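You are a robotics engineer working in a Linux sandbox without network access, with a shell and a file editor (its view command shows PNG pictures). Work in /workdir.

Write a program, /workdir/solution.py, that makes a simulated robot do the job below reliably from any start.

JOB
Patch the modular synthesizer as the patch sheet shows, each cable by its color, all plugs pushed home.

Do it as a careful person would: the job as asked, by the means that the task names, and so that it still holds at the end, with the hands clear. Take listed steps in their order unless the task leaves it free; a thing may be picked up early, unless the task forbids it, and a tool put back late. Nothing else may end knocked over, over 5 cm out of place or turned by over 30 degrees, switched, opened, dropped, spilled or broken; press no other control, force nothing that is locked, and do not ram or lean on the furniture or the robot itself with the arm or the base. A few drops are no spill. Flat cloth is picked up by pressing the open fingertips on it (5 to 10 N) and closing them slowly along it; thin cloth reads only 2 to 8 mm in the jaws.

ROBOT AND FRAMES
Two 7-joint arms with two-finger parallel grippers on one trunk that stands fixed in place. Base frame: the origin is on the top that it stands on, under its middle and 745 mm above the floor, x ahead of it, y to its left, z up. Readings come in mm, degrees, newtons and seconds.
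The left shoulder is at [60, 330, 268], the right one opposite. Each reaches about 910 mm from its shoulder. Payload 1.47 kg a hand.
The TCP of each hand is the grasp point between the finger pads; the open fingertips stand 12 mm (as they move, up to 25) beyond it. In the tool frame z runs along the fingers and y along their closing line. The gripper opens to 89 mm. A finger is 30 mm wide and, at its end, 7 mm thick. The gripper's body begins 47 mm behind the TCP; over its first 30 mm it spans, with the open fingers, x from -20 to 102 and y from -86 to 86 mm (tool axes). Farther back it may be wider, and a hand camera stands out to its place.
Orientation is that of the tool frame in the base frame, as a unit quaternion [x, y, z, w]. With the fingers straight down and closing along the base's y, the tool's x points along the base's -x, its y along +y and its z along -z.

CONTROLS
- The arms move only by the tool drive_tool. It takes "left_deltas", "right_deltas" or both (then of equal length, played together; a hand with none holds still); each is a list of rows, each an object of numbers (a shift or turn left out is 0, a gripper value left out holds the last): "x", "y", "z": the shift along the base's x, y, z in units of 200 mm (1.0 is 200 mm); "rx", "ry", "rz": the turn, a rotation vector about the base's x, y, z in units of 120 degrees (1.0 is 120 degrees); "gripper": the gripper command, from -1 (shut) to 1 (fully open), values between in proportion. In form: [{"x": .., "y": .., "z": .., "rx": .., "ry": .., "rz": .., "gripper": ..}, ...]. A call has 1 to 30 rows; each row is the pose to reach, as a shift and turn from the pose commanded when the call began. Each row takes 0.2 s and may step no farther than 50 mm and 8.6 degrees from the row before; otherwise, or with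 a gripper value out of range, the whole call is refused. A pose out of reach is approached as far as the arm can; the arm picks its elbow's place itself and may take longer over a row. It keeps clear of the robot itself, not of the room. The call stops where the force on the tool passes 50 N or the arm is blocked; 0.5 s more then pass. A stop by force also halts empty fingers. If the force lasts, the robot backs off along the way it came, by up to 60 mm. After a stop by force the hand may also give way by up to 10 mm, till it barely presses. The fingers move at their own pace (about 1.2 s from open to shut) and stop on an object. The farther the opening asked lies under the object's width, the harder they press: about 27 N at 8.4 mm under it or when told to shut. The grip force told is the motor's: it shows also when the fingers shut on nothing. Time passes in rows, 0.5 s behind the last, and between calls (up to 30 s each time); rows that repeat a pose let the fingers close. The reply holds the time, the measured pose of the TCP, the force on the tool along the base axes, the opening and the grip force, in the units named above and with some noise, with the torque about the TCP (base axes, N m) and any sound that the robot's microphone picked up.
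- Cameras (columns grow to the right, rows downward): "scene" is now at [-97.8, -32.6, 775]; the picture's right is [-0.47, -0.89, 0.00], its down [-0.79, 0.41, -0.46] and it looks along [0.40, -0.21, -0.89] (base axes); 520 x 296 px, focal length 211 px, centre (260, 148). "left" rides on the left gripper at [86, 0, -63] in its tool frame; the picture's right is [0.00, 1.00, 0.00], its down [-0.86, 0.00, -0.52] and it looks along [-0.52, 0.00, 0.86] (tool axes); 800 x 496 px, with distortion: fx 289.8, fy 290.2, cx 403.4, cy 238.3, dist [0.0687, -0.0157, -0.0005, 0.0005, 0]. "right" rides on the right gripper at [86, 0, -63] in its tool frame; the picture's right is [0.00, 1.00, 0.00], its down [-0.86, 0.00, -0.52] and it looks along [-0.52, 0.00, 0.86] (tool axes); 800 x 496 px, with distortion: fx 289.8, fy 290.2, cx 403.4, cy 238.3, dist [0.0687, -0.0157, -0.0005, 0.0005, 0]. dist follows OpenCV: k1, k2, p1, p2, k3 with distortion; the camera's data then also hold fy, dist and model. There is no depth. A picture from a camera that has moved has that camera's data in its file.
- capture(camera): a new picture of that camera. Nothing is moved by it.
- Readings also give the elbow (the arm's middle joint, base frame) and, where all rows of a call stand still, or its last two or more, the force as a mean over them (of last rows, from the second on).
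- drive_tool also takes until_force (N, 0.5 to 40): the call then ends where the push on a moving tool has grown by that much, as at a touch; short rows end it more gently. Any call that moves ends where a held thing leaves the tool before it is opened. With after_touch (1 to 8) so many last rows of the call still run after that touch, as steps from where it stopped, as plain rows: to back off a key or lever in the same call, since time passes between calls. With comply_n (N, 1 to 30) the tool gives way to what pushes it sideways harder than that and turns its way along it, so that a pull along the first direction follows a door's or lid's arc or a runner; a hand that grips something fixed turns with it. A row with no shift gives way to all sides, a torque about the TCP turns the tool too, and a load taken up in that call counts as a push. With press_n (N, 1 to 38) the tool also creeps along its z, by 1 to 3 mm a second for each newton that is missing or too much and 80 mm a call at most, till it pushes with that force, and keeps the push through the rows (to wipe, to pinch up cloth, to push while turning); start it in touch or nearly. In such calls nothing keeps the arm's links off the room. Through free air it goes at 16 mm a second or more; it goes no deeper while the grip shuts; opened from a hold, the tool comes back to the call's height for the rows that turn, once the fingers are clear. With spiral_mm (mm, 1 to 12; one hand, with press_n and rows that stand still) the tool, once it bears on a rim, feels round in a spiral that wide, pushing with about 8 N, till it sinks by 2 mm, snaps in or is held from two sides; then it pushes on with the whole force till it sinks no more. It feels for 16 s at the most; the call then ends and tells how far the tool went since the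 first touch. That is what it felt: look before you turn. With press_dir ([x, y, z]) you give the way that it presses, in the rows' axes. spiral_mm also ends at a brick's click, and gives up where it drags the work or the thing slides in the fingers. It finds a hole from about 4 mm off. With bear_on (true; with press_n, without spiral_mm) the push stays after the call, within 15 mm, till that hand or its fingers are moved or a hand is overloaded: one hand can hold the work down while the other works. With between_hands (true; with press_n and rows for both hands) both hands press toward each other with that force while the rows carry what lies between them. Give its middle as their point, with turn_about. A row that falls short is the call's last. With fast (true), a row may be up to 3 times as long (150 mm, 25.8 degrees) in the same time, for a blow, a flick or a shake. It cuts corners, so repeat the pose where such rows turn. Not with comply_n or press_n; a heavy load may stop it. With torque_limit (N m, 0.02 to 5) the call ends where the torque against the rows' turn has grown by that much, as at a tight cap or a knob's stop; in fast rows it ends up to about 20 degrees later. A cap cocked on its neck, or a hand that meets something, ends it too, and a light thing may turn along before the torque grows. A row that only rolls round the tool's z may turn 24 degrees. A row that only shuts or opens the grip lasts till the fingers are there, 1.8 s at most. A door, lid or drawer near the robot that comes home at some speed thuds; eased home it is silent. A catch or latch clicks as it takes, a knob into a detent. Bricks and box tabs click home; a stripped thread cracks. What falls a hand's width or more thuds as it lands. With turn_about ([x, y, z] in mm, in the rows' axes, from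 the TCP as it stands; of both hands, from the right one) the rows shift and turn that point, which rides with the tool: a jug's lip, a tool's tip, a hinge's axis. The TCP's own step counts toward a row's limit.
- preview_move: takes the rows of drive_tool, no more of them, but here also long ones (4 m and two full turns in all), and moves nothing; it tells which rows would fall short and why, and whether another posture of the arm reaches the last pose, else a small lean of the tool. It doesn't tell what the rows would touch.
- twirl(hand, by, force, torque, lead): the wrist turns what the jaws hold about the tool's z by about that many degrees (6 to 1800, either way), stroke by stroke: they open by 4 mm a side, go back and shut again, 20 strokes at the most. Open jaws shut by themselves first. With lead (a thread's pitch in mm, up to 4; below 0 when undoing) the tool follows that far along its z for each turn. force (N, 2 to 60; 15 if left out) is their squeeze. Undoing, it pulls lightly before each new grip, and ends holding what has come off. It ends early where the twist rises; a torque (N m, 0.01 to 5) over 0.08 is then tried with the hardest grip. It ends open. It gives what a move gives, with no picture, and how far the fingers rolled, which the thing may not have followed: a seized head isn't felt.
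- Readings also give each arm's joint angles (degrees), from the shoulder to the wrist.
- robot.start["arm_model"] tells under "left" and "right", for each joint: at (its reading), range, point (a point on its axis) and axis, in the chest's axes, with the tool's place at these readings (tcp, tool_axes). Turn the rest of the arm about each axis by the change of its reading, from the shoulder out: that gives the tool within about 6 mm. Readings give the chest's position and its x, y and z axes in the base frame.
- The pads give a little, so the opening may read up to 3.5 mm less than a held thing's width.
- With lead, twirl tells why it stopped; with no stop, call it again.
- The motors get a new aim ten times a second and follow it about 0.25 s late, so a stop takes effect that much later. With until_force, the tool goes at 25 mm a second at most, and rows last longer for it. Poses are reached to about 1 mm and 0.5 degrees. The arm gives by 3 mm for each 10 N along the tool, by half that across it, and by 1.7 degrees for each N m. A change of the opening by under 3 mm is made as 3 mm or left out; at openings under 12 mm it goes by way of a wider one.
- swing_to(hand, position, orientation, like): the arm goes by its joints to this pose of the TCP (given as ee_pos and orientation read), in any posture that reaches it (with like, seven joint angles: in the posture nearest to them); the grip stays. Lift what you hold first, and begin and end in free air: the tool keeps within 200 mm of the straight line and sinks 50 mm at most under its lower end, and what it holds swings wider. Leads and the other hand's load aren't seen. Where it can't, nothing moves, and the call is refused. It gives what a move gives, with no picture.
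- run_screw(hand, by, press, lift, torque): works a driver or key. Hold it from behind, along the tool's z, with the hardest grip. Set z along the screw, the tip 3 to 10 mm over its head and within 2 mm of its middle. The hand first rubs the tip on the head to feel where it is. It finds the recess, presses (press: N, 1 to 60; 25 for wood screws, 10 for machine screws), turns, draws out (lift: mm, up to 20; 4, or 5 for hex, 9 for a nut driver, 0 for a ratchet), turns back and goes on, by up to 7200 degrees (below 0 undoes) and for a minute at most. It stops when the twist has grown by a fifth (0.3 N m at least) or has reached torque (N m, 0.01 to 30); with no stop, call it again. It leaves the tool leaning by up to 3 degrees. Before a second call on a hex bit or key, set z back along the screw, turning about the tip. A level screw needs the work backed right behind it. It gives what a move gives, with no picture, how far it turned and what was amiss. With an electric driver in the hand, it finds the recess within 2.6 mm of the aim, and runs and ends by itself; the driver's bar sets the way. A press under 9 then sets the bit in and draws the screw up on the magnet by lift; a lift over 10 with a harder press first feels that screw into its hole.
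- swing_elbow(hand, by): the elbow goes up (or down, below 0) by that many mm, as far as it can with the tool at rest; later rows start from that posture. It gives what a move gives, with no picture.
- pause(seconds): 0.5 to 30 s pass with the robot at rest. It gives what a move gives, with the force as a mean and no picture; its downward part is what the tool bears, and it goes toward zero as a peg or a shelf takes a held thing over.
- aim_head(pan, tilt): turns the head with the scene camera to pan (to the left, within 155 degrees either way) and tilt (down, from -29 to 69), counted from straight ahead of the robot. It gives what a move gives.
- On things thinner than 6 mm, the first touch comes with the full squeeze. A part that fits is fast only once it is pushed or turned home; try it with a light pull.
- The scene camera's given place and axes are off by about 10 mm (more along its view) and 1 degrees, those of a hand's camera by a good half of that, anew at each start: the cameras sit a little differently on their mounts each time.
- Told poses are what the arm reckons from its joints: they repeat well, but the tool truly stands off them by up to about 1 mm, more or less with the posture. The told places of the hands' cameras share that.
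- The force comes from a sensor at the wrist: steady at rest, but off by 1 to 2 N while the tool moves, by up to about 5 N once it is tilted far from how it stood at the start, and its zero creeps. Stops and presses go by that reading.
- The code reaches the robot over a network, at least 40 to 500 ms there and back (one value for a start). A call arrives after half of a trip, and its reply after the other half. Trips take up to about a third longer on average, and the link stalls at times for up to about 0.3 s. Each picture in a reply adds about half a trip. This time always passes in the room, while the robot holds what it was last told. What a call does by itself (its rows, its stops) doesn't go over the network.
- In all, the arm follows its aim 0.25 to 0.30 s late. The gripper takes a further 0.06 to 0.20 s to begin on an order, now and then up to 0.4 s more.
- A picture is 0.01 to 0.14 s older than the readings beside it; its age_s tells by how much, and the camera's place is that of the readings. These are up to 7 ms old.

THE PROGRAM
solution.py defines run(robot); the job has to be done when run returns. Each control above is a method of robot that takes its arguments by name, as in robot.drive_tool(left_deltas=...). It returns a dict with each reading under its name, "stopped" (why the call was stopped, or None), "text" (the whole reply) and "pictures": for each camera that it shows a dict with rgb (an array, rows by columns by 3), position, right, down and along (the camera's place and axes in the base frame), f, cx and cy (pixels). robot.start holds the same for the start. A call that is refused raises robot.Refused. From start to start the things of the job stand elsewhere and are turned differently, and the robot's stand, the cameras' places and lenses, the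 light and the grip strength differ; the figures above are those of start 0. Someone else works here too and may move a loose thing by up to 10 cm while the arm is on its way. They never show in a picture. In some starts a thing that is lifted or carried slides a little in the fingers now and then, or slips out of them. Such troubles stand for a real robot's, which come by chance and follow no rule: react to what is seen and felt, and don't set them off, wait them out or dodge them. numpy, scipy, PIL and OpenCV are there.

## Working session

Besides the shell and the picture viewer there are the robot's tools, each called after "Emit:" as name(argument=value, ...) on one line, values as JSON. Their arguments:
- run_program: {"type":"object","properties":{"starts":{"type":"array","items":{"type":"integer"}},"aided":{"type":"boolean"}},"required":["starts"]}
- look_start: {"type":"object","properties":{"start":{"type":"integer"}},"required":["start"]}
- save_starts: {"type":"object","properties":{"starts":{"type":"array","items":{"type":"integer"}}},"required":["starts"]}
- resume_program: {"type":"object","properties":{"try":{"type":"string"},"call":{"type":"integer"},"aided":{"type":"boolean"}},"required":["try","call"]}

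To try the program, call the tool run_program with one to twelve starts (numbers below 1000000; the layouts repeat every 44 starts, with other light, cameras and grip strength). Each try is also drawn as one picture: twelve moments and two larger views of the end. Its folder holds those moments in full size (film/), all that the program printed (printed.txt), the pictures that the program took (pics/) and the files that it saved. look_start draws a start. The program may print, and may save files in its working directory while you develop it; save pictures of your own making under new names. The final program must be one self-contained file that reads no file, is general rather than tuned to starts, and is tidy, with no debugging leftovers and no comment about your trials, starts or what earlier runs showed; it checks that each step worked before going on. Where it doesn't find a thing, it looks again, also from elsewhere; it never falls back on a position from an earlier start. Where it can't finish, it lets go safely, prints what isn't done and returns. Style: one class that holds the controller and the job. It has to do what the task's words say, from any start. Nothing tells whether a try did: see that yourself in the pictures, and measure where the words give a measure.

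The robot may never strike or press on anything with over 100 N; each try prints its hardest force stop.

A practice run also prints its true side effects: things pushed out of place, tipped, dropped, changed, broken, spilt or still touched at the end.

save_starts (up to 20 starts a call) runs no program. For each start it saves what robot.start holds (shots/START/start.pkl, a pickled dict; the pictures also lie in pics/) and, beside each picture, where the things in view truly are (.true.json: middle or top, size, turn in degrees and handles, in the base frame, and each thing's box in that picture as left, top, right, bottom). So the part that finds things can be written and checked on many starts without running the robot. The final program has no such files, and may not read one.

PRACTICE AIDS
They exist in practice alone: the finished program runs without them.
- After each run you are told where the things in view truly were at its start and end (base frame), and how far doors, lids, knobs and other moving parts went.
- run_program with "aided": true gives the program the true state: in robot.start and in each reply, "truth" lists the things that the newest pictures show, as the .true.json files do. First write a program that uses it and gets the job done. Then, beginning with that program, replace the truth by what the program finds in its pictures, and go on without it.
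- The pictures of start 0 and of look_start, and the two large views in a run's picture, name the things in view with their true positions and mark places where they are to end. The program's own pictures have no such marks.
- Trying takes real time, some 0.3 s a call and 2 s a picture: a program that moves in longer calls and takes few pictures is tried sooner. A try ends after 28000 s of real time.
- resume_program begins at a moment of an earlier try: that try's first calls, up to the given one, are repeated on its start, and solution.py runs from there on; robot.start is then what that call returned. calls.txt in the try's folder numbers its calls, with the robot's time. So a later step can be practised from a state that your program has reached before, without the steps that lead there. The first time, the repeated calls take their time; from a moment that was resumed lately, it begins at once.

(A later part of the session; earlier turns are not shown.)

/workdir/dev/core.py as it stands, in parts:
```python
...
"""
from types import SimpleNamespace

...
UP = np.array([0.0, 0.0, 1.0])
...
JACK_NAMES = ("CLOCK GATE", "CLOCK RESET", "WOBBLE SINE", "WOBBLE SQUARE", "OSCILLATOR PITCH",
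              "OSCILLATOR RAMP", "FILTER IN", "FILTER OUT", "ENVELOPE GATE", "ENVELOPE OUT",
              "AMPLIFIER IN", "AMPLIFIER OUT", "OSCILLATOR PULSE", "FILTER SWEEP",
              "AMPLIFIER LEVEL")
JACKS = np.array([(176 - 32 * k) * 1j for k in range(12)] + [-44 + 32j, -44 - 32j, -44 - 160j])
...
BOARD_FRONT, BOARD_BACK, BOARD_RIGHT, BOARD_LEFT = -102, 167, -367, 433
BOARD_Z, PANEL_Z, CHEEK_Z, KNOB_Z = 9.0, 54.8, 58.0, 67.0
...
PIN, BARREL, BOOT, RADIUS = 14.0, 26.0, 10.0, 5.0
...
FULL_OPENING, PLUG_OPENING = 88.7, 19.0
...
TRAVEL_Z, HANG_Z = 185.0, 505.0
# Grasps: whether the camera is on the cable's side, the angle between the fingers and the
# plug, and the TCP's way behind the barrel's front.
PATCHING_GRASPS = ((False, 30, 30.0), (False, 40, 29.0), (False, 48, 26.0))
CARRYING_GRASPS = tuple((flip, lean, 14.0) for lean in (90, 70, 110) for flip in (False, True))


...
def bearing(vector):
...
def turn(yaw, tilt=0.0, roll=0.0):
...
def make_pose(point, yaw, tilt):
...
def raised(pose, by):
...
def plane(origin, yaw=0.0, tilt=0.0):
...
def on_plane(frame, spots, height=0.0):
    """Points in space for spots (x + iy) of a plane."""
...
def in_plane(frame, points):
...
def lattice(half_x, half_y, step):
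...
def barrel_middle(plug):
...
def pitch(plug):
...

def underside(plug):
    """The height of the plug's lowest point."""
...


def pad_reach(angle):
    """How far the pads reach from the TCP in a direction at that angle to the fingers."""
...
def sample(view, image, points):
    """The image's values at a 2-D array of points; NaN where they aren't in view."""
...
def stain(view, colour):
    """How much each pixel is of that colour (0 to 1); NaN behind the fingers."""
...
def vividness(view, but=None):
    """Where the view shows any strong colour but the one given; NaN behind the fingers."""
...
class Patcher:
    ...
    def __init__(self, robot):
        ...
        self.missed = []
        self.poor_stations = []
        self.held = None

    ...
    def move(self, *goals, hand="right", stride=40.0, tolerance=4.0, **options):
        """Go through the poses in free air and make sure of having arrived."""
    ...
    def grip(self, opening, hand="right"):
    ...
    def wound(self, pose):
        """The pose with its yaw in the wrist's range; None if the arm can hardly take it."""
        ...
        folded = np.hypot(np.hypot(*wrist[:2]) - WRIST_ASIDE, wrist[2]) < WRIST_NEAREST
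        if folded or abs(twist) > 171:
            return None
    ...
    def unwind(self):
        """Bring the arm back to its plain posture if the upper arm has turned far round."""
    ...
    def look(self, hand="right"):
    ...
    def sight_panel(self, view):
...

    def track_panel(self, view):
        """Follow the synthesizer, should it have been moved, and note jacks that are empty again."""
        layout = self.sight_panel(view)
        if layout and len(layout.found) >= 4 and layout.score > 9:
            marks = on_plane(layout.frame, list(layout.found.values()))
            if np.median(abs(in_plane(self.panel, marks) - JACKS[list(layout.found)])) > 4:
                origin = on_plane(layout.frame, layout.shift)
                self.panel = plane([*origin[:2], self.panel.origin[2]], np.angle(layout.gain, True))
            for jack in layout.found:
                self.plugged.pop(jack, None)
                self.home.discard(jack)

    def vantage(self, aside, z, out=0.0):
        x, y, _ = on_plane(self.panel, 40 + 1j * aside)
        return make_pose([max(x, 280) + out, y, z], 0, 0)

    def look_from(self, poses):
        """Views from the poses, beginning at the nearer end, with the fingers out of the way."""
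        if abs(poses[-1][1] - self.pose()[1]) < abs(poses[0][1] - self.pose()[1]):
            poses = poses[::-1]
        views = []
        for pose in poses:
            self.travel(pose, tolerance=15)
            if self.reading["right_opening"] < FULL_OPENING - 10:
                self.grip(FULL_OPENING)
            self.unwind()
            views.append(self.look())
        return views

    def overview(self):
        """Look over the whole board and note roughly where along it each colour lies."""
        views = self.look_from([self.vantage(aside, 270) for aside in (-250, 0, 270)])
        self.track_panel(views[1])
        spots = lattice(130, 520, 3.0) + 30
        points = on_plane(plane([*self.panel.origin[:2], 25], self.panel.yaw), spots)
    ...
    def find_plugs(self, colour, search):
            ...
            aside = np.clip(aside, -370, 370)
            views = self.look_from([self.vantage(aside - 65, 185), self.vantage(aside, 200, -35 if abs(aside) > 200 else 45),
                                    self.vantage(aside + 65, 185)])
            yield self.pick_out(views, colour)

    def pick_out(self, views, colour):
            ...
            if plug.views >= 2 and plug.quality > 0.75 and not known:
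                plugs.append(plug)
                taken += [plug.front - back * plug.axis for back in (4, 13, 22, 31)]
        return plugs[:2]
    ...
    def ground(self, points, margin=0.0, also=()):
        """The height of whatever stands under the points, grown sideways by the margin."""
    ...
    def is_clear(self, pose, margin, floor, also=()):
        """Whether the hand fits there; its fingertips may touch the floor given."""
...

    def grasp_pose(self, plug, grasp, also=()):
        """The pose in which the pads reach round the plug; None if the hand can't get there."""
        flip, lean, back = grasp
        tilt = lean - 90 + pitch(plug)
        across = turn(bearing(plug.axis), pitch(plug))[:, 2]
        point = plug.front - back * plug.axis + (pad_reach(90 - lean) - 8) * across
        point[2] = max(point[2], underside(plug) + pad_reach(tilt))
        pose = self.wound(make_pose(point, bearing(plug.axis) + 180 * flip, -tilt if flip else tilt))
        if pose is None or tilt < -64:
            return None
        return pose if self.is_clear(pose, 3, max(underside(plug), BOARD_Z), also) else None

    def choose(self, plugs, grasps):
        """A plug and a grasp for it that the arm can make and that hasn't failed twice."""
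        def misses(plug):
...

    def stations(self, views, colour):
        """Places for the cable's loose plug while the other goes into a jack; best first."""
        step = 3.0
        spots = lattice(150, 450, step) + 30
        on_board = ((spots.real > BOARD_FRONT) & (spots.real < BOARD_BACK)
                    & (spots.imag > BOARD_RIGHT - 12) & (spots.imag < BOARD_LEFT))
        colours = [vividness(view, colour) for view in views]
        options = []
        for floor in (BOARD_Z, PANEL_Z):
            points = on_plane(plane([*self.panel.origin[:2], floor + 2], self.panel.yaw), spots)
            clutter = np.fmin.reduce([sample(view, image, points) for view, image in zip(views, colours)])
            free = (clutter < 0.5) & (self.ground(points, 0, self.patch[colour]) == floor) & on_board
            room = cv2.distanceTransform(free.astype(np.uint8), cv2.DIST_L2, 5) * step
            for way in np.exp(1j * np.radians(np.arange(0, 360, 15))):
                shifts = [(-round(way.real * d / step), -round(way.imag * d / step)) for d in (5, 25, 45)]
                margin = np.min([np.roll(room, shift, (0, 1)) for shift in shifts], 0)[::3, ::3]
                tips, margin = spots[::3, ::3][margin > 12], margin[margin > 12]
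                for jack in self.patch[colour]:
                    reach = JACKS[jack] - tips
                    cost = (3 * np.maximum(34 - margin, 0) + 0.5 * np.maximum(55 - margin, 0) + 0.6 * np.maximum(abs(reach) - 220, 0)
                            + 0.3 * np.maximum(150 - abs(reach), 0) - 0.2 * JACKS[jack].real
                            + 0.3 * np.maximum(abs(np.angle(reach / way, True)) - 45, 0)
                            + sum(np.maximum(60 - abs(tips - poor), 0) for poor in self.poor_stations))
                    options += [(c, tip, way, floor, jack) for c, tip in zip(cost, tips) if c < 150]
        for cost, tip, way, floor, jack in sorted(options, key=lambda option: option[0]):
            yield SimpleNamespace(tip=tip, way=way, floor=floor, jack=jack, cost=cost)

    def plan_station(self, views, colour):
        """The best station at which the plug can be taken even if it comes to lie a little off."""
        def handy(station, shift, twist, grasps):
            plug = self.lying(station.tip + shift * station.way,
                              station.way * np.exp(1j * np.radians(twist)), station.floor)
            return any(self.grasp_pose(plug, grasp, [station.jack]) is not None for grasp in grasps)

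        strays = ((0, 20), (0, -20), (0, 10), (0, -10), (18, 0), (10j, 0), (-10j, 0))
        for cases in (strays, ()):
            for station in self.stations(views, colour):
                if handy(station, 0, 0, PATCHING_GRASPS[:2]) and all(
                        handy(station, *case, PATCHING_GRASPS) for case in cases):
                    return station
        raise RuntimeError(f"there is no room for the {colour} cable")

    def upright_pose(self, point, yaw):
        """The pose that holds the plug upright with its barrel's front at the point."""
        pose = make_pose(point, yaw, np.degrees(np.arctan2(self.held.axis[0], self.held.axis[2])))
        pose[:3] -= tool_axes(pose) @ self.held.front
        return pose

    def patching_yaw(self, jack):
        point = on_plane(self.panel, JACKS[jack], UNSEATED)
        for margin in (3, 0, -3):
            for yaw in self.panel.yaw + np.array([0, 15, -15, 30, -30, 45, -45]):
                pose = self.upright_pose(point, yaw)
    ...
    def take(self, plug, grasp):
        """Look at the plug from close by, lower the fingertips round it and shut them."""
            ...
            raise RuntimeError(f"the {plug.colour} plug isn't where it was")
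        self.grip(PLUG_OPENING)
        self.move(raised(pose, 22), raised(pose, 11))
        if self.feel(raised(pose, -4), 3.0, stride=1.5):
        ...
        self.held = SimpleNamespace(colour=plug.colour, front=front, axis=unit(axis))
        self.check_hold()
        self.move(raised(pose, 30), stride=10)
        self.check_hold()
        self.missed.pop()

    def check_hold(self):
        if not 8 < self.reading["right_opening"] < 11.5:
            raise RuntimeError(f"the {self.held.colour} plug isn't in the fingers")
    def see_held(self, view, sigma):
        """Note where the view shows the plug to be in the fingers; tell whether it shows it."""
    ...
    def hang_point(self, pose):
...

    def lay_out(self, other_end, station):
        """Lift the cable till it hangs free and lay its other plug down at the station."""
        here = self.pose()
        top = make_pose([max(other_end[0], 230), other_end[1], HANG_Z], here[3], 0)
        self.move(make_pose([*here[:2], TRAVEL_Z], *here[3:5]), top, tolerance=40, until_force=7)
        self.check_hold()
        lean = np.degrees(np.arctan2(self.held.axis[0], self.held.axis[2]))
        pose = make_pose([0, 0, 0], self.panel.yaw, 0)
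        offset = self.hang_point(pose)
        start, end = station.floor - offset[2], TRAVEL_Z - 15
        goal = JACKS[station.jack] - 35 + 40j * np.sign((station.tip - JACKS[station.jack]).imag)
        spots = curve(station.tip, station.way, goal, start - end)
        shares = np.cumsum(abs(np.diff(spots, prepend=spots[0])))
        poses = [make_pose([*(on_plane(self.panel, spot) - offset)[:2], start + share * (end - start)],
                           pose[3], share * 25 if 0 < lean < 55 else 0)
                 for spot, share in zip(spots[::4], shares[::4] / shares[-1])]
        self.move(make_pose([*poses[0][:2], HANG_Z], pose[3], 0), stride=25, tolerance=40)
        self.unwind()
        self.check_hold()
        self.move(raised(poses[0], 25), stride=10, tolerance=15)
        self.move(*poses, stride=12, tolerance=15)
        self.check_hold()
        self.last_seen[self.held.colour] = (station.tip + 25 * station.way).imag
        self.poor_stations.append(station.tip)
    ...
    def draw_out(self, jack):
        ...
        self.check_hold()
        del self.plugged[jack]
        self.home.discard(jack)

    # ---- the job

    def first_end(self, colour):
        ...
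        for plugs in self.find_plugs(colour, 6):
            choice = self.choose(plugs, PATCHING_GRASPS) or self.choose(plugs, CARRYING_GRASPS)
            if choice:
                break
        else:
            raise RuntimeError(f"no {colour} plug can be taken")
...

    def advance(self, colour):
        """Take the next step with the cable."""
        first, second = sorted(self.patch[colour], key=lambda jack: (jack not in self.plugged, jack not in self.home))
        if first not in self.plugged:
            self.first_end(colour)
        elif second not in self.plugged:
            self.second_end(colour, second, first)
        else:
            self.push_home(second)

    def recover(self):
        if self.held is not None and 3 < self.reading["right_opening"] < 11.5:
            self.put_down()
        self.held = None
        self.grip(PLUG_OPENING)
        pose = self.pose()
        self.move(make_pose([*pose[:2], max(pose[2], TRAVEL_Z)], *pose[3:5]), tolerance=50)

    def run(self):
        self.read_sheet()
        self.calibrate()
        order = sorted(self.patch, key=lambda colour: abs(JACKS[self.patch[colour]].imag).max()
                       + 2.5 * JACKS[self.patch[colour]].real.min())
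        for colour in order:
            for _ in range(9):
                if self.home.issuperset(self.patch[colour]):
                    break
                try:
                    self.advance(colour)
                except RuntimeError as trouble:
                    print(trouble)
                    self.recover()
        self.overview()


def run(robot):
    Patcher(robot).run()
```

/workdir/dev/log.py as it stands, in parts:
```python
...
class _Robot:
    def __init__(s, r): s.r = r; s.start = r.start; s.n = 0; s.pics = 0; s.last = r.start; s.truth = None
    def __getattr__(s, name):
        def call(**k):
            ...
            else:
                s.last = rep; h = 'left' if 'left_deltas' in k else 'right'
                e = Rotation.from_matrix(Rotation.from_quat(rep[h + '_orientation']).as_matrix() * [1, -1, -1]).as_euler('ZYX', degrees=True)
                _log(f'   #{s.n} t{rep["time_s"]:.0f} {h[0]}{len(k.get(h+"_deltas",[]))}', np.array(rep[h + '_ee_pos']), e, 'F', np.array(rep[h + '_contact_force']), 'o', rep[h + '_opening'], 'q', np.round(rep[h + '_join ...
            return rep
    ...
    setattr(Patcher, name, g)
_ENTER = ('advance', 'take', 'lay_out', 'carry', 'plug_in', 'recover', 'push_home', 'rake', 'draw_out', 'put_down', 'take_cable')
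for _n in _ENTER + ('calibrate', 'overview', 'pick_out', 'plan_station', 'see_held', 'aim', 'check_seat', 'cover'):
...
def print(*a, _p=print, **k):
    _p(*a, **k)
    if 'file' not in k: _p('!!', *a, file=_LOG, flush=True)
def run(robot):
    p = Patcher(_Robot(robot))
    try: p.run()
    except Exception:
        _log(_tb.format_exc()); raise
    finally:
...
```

View /workdir/tmp/m2.png

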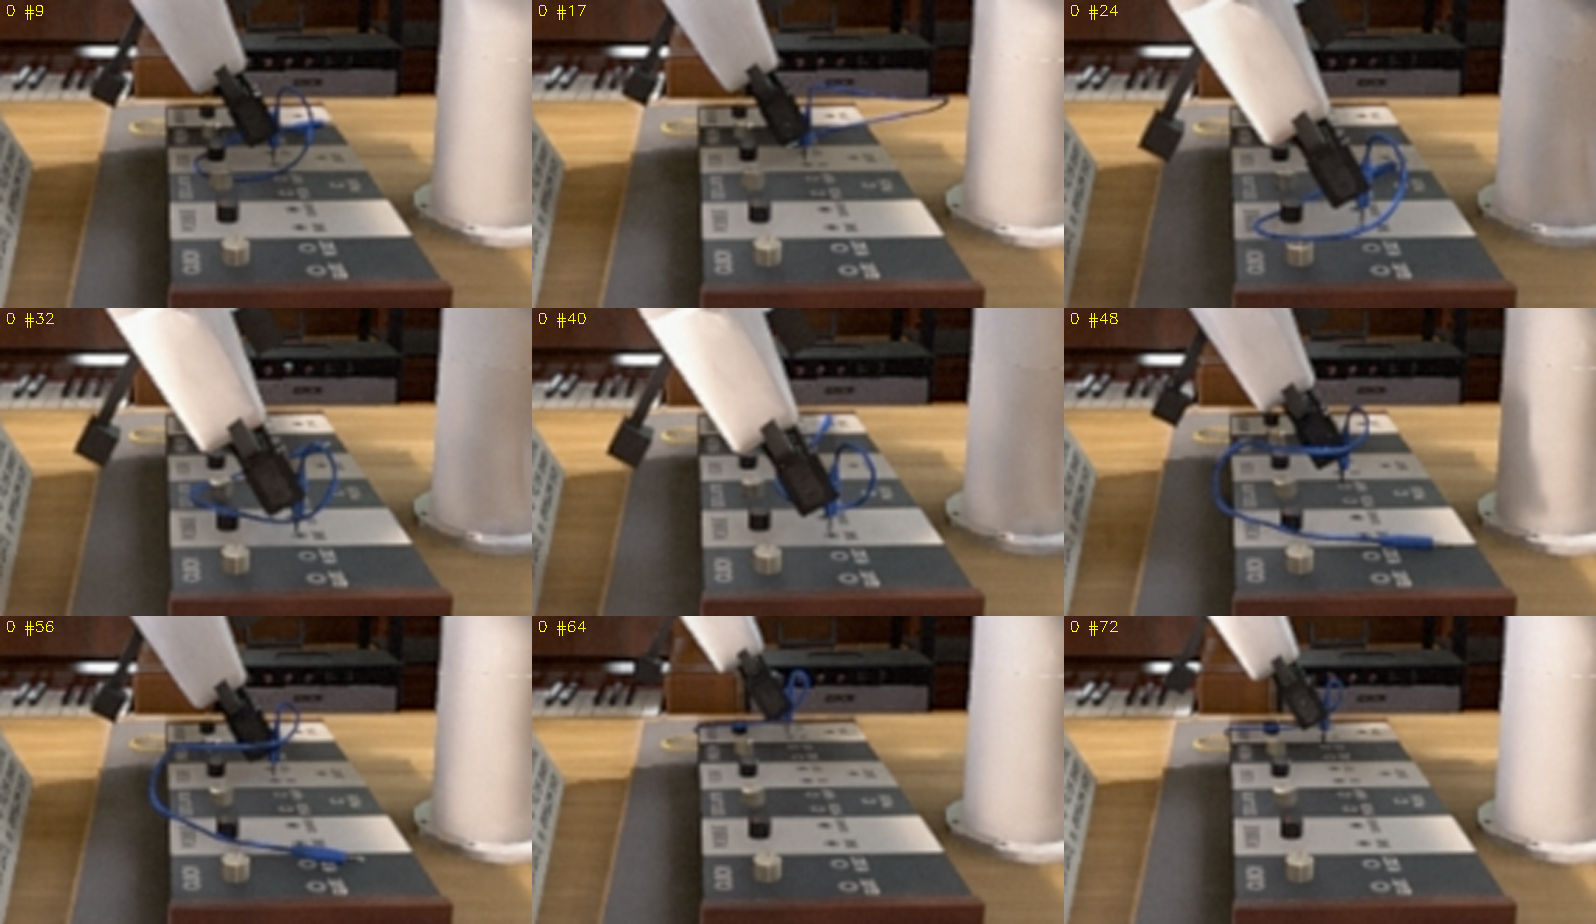

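View /workdir/tmp/m.png

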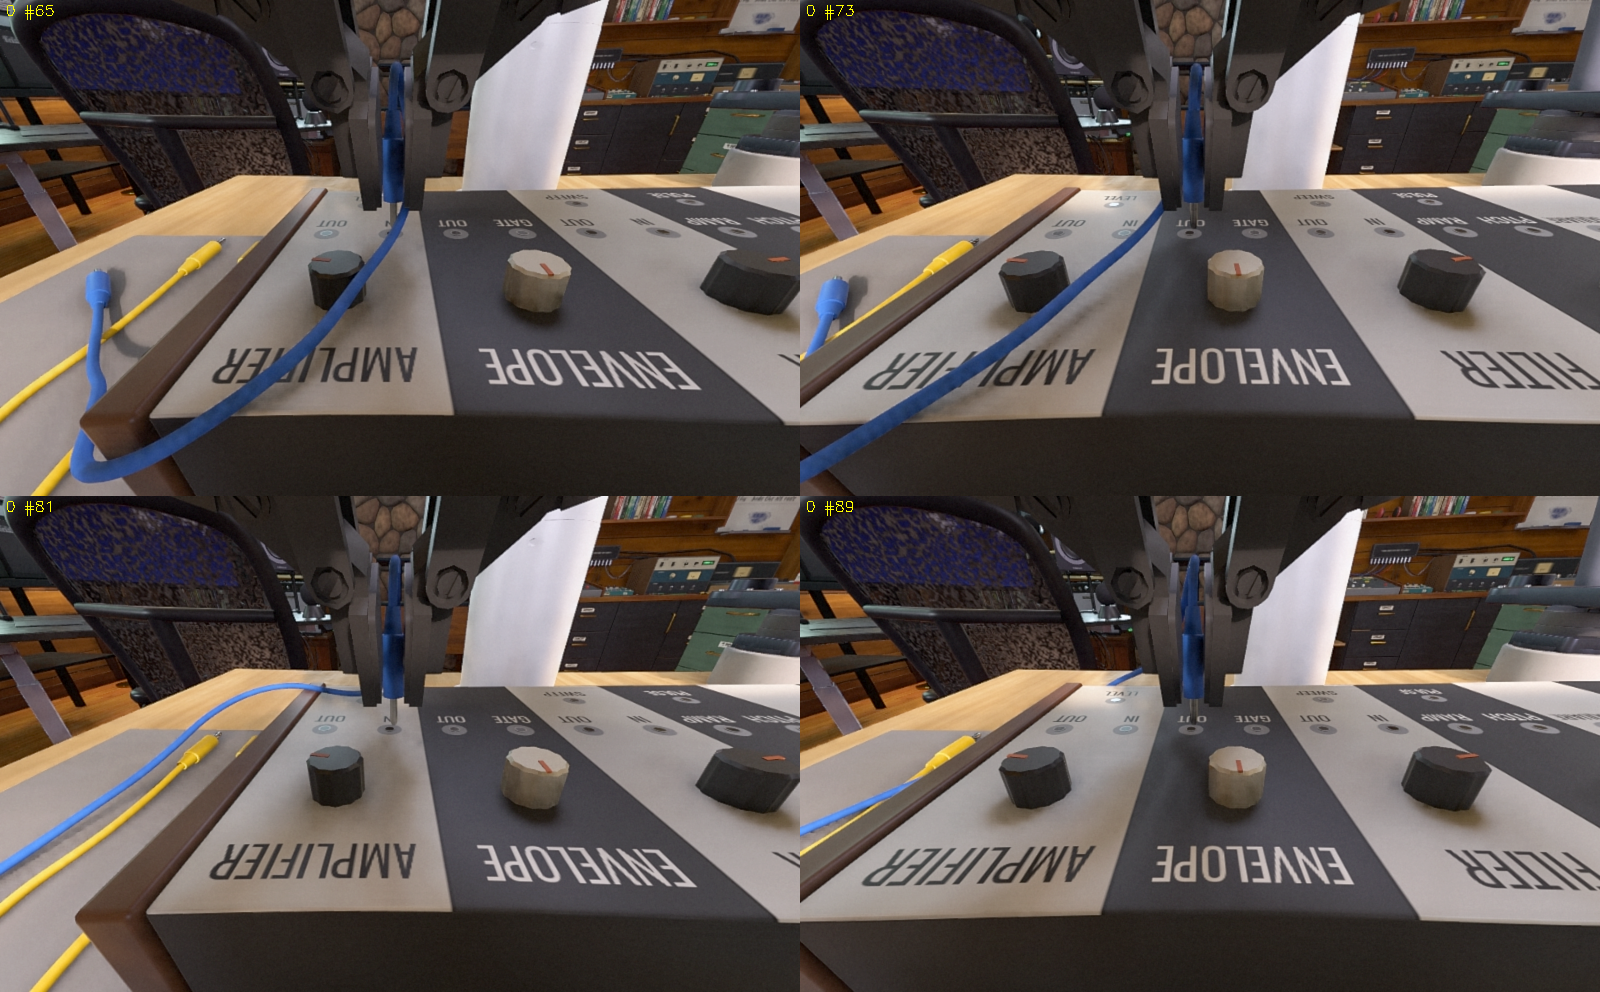

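```bash
cd /workdir && cp dev/core.py dev/core_v2.py && cat > tmp/ed1.py <<'EOF'
import re
s=open('/workdir/dev/core.py').read()
def rep(a,b,n=1):
    global s
    assert s.count(a)>=1,a
    s=s.replace(a,b,n)
def func(name,new,indent='    '):
    global s
    m=re.search(r'^%s(@staticmethod\n%s)?def %s\(.*?(?=^%s(def |# ----|@static)|^def |^class |\Z)'%(indent,indent,name,indent),s,re.S|re.M)
    assert m,name
    tail='\n\n' if indent else '\n\n\n'
    if indent and s[m.end():].startswith('def '): tail='\n\n\n'
    s=s[:m.start()]+(new.strip('\n')+tail if new else '')+s[m.end():]

rep('''# Grasps: whether the camera is on the cable's side, the angle between the fingers and the
# plug, and the TCP's way behind the barrel's front.
PATCHING_GRASPS = ((False, 30, 30.0), (False, 40, 29.0), (False, 48, 26.0))
CARRYING_GRASPS = tuple((flip, lean, 14.0) for lean in (90, 70, 110) for flip in (False, True))
''','''
# A grasp: the angle between the fingers and the plug, the TCP's way behind the barrel's
# front, by how much the closing jaws turn the plug, and whether the camera is on the
# cable's side.
Grasp = namedtuple("Grasp", "lean back skew flip", defaults=(0, False))
PATCHING_GRASPS = ([Grasp(30, 30), Grasp(40, 29)]
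                   + [Grasp(*how, skew) for how in ((30, 30), (40, 29)) for skew in (16, -16)]
                   + [Grasp(48, 26, skew) for skew in (0, 16, -16)])
CARRYING_GRASPS = [Grasp(lean, 14, 0, flip) for lean in (90, 70, 110) for flip in (False, True)]
''')
rep('from types import','from collections import namedtuple\nfrom types import')
func('curve','',indent='')
rep('''def underside(plug):''','''def swung(plug, yaw, tilt=0.0):
    """The plug turned about the middle of its barrel."""
    axis = turn(bearing(plug.axis) + yaw, pitch(plug) + tilt)[:, 0]
    return SimpleNamespace(**{**vars(plug), "front": barrel_middle(plug) + BARREL / 2 * axis, "axis": axis})


def underside(plug):''')
rep("abs(twist) > 171","abs(twist) > 172")
func('track_panel','''
    def track_panel(self, view):
        """Follow the synthesizer, should it have been moved; tell whether it was."""
        layout = self.sight_panel(view)
        if not layout or len(layout.found) < 4 or layout.score < 9:
            return False
        marks = on_plane(layout.frame, list(layout.found.values()))
        moved = np.median(abs(in_plane(self.panel, marks) - JACKS[list(layout.found)])) > 4
        if moved:
            origin = on_plane(layout.frame, layout.shift)
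            self.panel = plane([*origin[:2], self.panel.origin[2]], np.angle(layout.gain, True))
        return moved

    def review(self, views):
        """Note the jacks whose plugs the views show to have come out."""
        for jack, colour in list(self.plugged.items()):
            barrel = on_plane(self.panel, JACKS[jack]) + np.arange(10, 26, 2)[None, :, None] * UP
            shares = np.array([sample(view, stain(view, colour), barrel).mean() for view in views])
            if np.isfinite(shares).sum() >= 2 and np.nanmax(shares) < 0.25:
                self.note_empty(jack)

    def note_empty(self, jack):
        del self.plugged[jack]
        self.home.discard(jack)
''')
rep('''            views.append(self.look())
        return views

    def overview''','''            views.append(self.look())
        self.track_panel(min(views, key=lambda view: abs(view.place[1] - self.panel.origin[1])))
        self.review(views)
        return views

    def overview''')
rep("        self.track_panel(views[1])\n","")
rep('''            views = self.look_from([self.vantage(aside - 65, 185), self.vantage(aside, 200, -35 if abs(aside) > 200 else 45),
                                    self.vantage(aside + 65, 185)])
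''','''            middle = self.vantage(aside, 200, -35 if abs(aside) > 200 else 45)
            views = self.look_from([self.vantage(aside - 65, 185), middle, self.vantage(aside + 65, 185)])
''')
rep('''                plugs.append(plug)
''','''                plugs.append(swung(plug, 0, -pitch(plug)) if -9 < pitch(plug) < 4 else plug)
''')
func('grasp_pose','''
    def grasp_pose(self, plug, grasp, also=()):
        """The pose in which the pads reach round the plug; None if the hand can't get there."""
        plug = swung(plug, grasp.skew)
        tilt = grasp.lean - 90 + pitch(plug)
        across = turn(bearing(plug.axis), pitch(plug))[:, 2]
        point = plug.front - grasp.back * plug.axis + (pad_reach(90 - grasp.lean) - 8) * across
        point[2] = max(point[2], underside(plug) + pad_reach(tilt))
        pose = self.wound(make_pose(point, bearing(plug.axis) + 180 * grasp.flip,
                                    -tilt if grasp.flip else tilt))
        if pose is None or tilt < -64:
            return None
        return pose if self.is_clear(pose, 3, max(underside(plug), BOARD_Z), also) else None
''')
func('lying','''
    def lying(self, station):
        """The plug as it comes to lie at the station: the cable draws it round toward the jack."""
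        side = np.sign(((JACKS[station.jack] - station.tip) / station.way).imag)
        middle = on_plane(self.panel, station.tip + station.way * (30 + 8j * side))
        axis = -turn(self.panel.yaw + np.angle(station.way, True) + 28 * side)[:, 0]
        return SimpleNamespace(front=np.array([*middle[:2], station.floor + RADIUS]) + BARREL / 2 * axis,
                               axis=axis)
''')
func('stations','''
    def stations(self, views, colour):
        """Places for the cable's loose plug while the other goes into a jack; best first.

        The plug's tip is set down at a spot, and the cable is laid from there in a U that
        starts out in the given way.
        """
        step = 3.0
        spots = lattice(150, 450, step) + 30
        on_board = ((spots.real > BOARD_FRONT) & (spots.real < BOARD_BACK)
                    & (spots.imag > BOARD_RIGHT - 12) & (spots.imag < BOARD_LEFT))
        colours = [vividness(view, colour) for view in views]
        options = []
        for floor in (BOARD_Z, PANEL_Z):
            points = on_plane(plane([*self.panel.origin[:2], floor + 2], self.panel.yaw), spots)
            clutter = np.fmin.reduce([sample(view, image, points) for view, image in zip(views, colours)])
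            free = (clutter < 0.5) & (self.ground(points, 0, self.patch[colour]) == floor) & on_board
            room = cv2.distanceTransform(free.astype(np.uint8), cv2.DIST_L2, 5) * step
            for way, jack in product((1 + 0j, -1 + 0j), self.patch[colour]):
                margin = np.min([np.roll(room, -round(way.real * d / step), 0) for d in (3, 25, 45)], 0)
                tips, margin = spots[::3, ::2].ravel(), margin[::3, ::2].ravel()
                reach = (JACKS[jack] - tips) / way
                cost = (3 * np.maximum(30 - margin, 0) + 0.5 * np.maximum(50 - margin, 0)
                        + 0.6 * np.maximum(abs(abs(reach.imag) - 150) - 25, 0)
                        + 0.4 * np.maximum(abs(reach.real - 50) - 40, 0) + 25 * (way.real < 0)
                        + sum(np.maximum(60 - abs(tips - poor), 0) for poor in self.poor_stations))
                good = (margin > 12) & (abs(abs(reach.imag) - 165) < 85)
                options += [SimpleNamespace(tip=tip, way=way, floor=floor, jack=jack, cost=price)
                            for price, tip in zip(cost[good], tips[good])]
        return sorted(options, key=lambda station: station.cost)
''')
func('plan_station','''
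    def plan_station(self, views, colour):
        """The best station at which the plug can be taken even if it comes to lie a little off."""
        def risk(station):
            plug = self.lying(station)
            strays = [swung(plug, yaw) for yaw in (0, 0, 12, -12, 24, -24)]
            strays += [SimpleNamespace(front=plug.front + [x, y, 0], axis=plug.axis)
                       for x, y in ((18, 0), (-18, 0), (0, 12), (0, -12))]
            ranks = [next((rank for rank, grasp in enumerate(PATCHING_GRASPS)
                           if self.grasp_pose(stray, grasp, [station.jack]) is not None), 30)
                     for stray in strays]
            return 0.8 * sum(ranks)

        best, lowest, tried = None, 250, []
        for station in self.stations(views, colour):
            if station.cost > lowest or len(tried) > 150:
                break
            if all(abs(station.tip - other.tip) > 13 or station.jack != other.jack for other in tried):
                tried.append(station)
                if (cost := station.cost + risk(station)) < lowest:
                    best, lowest = station, cost
        if best is None:
            raise RuntimeError(f"there is no room for the {colour} cable")
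        return best
''')
rep('from types import','from itertools import product\nfrom types import')
rep('''        self.grip(PLUG_OPENING)
        self.move(raised(pose, 22), raised(pose, 11))''','''        seen = swung(seen, grasp.skew)
        self.grip(PLUG_OPENING + abs(grasp.skew) / 3)
        self.move(raised(pose, 22), raised(pose, 11))''')
func('lay_out','''
    def lay_out(self, other_end, station):
        """Lift the cable till it hangs free and lay its other plug down at the station."""
        here = self.pose()
        top = make_pose([max(other_end[0], 230), other_end[1], HANG_Z], here[3], 0)
        self.move(make_pose([*here[:2], TRAVEL_Z], *here[3:5]), top, tolerance=40, until_force=7)
        self.check_hold()
        offset = self.hang_point(make_pose([0, 0, 0], self.panel.yaw, 0))
        touch = station.floor - offset[2]
        span = ((JACKS[station.jack] - station.tip) / station.way).imag
        legs = ((0, HANG_Z), (0, touch + 25), (0, touch), (140, touch - 155),
                (140 + 1j * (span - 45 * np.sign(span)), max(station.floor + 145, TRAVEL_Z)))
        poses = [make_pose([*(on_plane(self.panel, station.tip + leg * station.way) - offset)[:2], z],
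                           self.panel.yaw, 0) for leg, z in legs]
        self.move(poses[0], stride=25, tolerance=40)
        self.unwind()
        self.check_hold()
        self.move(poses[1], stride=12, tolerance=15)
        self.move(*poses[2:], stride=14, tolerance=15)
        self.check_hold()
        self.last_seen[self.held.colour] = in_plane(self.panel, self.lying(station).front).imag
        self.poor_stations.append(station.tip)
''')
rep('''            self.check_hold()
            self.see_held(views[1]''','''            self.check_hold()
            if self.track_panel(views[0]):
                point = on_plane(self.panel, JACKS[jack])
                self.move(raised(self.pose(), 40))
                tries += 1
                continue
            self.see_held(views[1]''')
rep('''        del self.plugged[jack]
        self.home.discard(jack)

    # ---- the job''','''        self.note_empty(jack)

    # ---- the job''')
rep('''        choice = self.choose(plugs, PATCHING_GRASPS)
        if choice:
            self.take(*choice)
            self.poor''','''        if first_jack not in self.plugged:
            return
        choice = self.choose(plugs, PATCHING_GRASPS)
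        if choice:
            self.take(*choice)
            self.poor''')
func('advance','''
    def advance(self, colour):
        """Take the next step with the cable."""
        first, second = sorted(self.patch[colour],
                               key=lambda jack: (jack not in self.plugged, jack not in self.home))
        if first not in self.plugged:
            self.first_end(colour)
        elif second not in self.plugged:
            self.second_end(colour, second, first)
        else:
            self.push_home(second)

    def attempt(self, step, *arguments):
        """Take the step; if it goes wrong, say so and free the hand. Tell whether it went well."""
        try:
            step(*arguments)
            return True
        except (RuntimeError, self.robot.Refused) as trouble:
            print(f"Setback: {trouble}.")
        for remedy in (self.release, self.rise):
            try:
                remedy()
            except (RuntimeError, self.robot.Refused) as trouble:
                print(f"Setback: {trouble}.")
        return False
''')
func('recover','''
    def release(self):
        held, self.held = self.held, None
        if held is not None and 3 < self.reading["right_opening"] < 11.5:
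            self.put_down()
        self.grip(PLUG_OPENING)

    def rise(self):
        pose = self.pose()
        self.move(make_pose([*pose[:2], max(pose[2], TRAVEL_Z)], *pose[3:5]), tolerance=50)

    def is_done(self, colour):
        return self.home.issuperset(self.patch[colour])
''')
func('run','''
    def run(self):
        if not all(any(self.attempt(step) for _ in range(3)) for step in (self.read_sheet, self.calibrate)):
            print("Not done: no cable is patched.")
            return
        order = sorted(self.patch, key=lambda colour: abs(JACKS[self.patch[colour]].imag).max()
                       + 2.5 * JACKS[self.patch[colour]].real.min())
        for _ in range(2):
            for colour in order:
                for _ in range(9):
                    if not self.is_done(colour):
                        self.attempt(self.advance, colour)
            self.attempt(self.overview)
            if all(map(self.is_done, order)):
                print("All cables are patched and pushed home.")
                return
        for colour in order:
            for jack in set(self.patch[colour]) - self.home:
                print(f"Not done: the {colour} cable isn't home in {JACK_NAMES[jack]}.")
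''')
open('/workdir/dev/core.py','w').write(s)
EOF
python3 tmp/ed1.py && python3 -c "import ast;ast.parse(open('/workdir/dev/core.py').read())" && cat dev/t3.py; sed -i "s/def __init__(s, r): s.r = r;/def __init__(s, r): s.r = r; s.Refused = r.Refused;/; s/'recover', 'push_home'/'release', 'push_home'/" dev/log.py; grep -n "def " dev/core.py | tail -42 | tr '\n' ' '
```

```text
from off import *
R='/workdir/runs/010_start0'; P=restored(R); P.plugged={}
views=[see(P,runpic(R,n)) for n in (19,21)]
for c,pl in (('blue',{}),('red',{2:'b',13:'b'}),('green',{2:'b',13:'b',5:'r',6:'r'}),('yellow',{2:'b',13:'b',5:'r',6:'r',9:'g',14:'g'}),('pink',{2:'b',13:'b',5:'r',6:'r',9:'g',14:'g',7:'y',10:'y'})):
    P.plugged=pl; t=time.time()
    try: s=P.plan_station(views,c); print(c,s.tip,round(np.angle(s.way,True)),s.floor,s.jack,round(s.cost),round(time.time()-t,1))
    except RuntimeError as e: print(e,time.time()-t)
621:    def vantage(self, aside, z, out=0.0): 625:    def look_from(self, poses): 640:    def overview(self): 652:    def find_plugs(self, colour, search): 662:    def pick_out(self, views, colour): 664:        def in_line(middle, other): 686:    def ground(self, points, margin=0.0, also=()): 702:    def is_clear(self, pose, margin, floor, also=()): 708:    def grasp_pose(self, plug, grasp, also=()): 721:    def choose(self, plugs, grasps): 723:        def misses(plug): 734:    def lying(self, station): 742:    def stations(self, views, colour): 772:    def plan_station(self, views, colour): 774:        def risk(station): 796:    def upright_pose(self, point, yaw): 802:    def patching_yaw(self, jack): 813:    def take(self, plug, grasp): 841:    def check_hold(self): 845:    def see_held(self, view, sigma): 855:    def hang_point(self, pose): 863:    def lay_out(self, other_end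, station): 885:    def carry(self, jack, other_jack): 902:    def let_go(self): 908:    def put_down(self): 917:    def aim(self, view, jack): 928:    def cover(self, views, point): 935:    def rake(self, point, yaw, spots, attempt): 949:    def plug_in(self, jack): 985:    def straddle(self, jack, height): 996:    def push_home(self, jack): 1014:    def check_seat(self, jack, snapped): 1028:    def draw_out(self, jack): 1043:    def first_end(self, colour): 1060:    def second_end(self, colour, jack, first_jack): 1080:    def advance(self, colour): 1091:    def attempt(self, step, *arguments): 1105:    def release(self): 1111:    def rise(self): 1115:    def is_done(self, colour): 1118:    def run(self): 1138:def run(robot): 
```

```bash
cd /workdir/dev && cat > t3.py <<'EOF'
from off import *
R='/workdir/runs/013_start0'; P=restored(R); P.plugged={}
views=[see(P,runpic(R,n)) for n in (19,21,23)]
sh=P.shoulder.copy()
for d in ((0,0),(12,-49),(12,40),(-11,-49),(-11,40)):
  P.shoulder=sh+[*d,0]; print('shoulder',d)
  for c,pl in (('blue',{}),('red',{2:'b',13:'b'}),('green',{2:'b',13:'b',5:'r',6:'r'}),('yellow',{2:'b',13:'b',5:'r',6:'r',9:'g',14:'g'}),('pink',{2:'b',13:'b',5:'r',6:'r',9:'g',14:'g',7:'y',10:'y'})):
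    P.plugged=pl; t=time.time()
    try: s=P.plan_station(views,c); print('  ',c,s.tip,round(np.angle(s.way,True)),s.floor,s.jack,round(s.cost),round(time.time()-t,1), [i for i,g in enumerate(PATCHING_GRASPS) if P.grasp_pose(P.lying(s),g,[s.jack]) is not None])
    except RuntimeError as e: print(e,time.time()-t)
EOF
python3 t3.py
```

```text
shoulder (0, 0)
   blue (-48-156j) 0 54.8 13 10 0.2 [0, 1, 2, 3, 4, 5, 6, 7, 8]
   red (-39-126j) 0 54.8 5 3 0.2 [0, 1, 2, 3, 4, 5, 6, 7, 8]
   green (-21+66j) 0 54.8 9 11 0.2 [0, 1, 2, 4, 5, 6, 7, 8]
   yellow (-30+78j) 0 54.8 7 10 0.6 [0, 1, 2, 4, 6, 7]
   pink (-21+66j) 0 54.8 8 9 0.3 [0, 1, 2, 4, 5, 6, 7, 8]
shoulder (12, -49)
   blue (-48-156j) 0 54.8 13 10 0.2 [0, 1, 2, 3, 4, 5, 6, 7, 8]
   red (-39-126j) 0 54.8 5 3 0.2 [0, 1, 2, 3, 4, 5, 6, 7, 8]
   green (-21+66j) 0 54.8 9 11 0.2 [0, 1, 2, 4, 5, 6, 7, 8]
   yellow (-30+78j) 0 54.8 7 10 0.6 [0, 1, 2, 4, 6, 7]
   pink (-21+66j) 0 54.8 8 9 0.3 [0, 1, 2, 4, 5, 6, 7, 8]
shoulder (12, 40)
   blue (-48-156j) 0 54.8 13 10 0.2 [0, 1, 2, 3, 4, 5, 6, 7, 8]
   red (-39-126j) 0 54.8 5 3 0.2 [0, 1, 2, 3, 4, 5, 6, 7, 8]
   green (-21+66j) 0 54.8 9 11 0.2 [0, 1, 2, 4, 5, 6, 7, 8]
   yellow (-30+78j) 0 54.8 7 10 0.6 [0, 1, 2, 4, 6, 7]
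   pink (-30+78j) 0 54.8 8 10 0.3 [0, 1, 2, 4, 6, 7]
shoulder (-11, -49)
   blue (-48-156j) 0 54.8 13 10 0.2 [0, 1, 2, 3, 4, 5, 6, 7, 8]
   red (-39-126j) 0 54.8 5 3 0.2 [0, 1, 2, 3, 4, 5, 6, 7, 8]
   green (-21+66j) 0 54.8 9 11 0.2 [0, 1, 2, 4, 5, 6, 7, 8]
   yellow (-30+78j) 0 54.8 7 10 0.6 [0, 1, 2, 4, 6, 7]
   pink (-21+66j) 0 54.8 8 9 0.3 [0, 1, 2, 4, 5, 6, 7, 8]
shoulder (-11, 40)
   blue (-48-156j) 0 54.8 13 10 0.2 [0, 1, 2, 3, 4, 5, 6, 7, 8]
   red (-39-126j) 0 54.8 5 3 0.2 [0, 1, 2, 3, 4, 5, 6, 7, 8]
   green (-21+66j) 0 54.8 9 11 0.2 [0, 1, 2, 4, 5, 6, 7, 8]
   yellow (-30+78j) 0 54.8 7 10 0.6 [0, 1, 2, 4, 6, 7]
   pink (-30+78j) 0 54.8 8 10 0.3 [0, 1, 2, 4, 6, 7]
```

```bash
cd /workdir && python3 - <<'EOF'
s=open('dev/log.py').read()
s=s.replace("""    if 'file' not in k: _p('!!', *a, file=_LOG, flush=True)
""","""    if 'file' not in k: _p('!!', *a, file=_LOG, flush=True)
    _N[0] += 'Setback' in str(a)
    if _N[0] > _MAX: raise KeyboardInterrupt('too many setbacks')
_N = [0]; _MAX = 4; _TMAX = 1400
""").replace("s.last = rep; h =","s.last = rep\n                if rep['time_s'] > _TMAX: raise KeyboardInterrupt('time')\n                h =")
s=s.replace("""    except Exception:
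        _log(_tb.format_exc()); raise""","""    except KeyboardInterrupt as e: _log('ABORT', e)
    except Exception:
        _log(_tb.format_exc()); raise""")
open('dev/log.py','w').write(s)
EOF
cat dev/core.py dev/log.py > solution.py && python3 -c "import ast;ast.parse(open('solution.py').read())" && python3 -m pyflakes dev/core.py
```

```text
python3.13: No module named pyflakes
```

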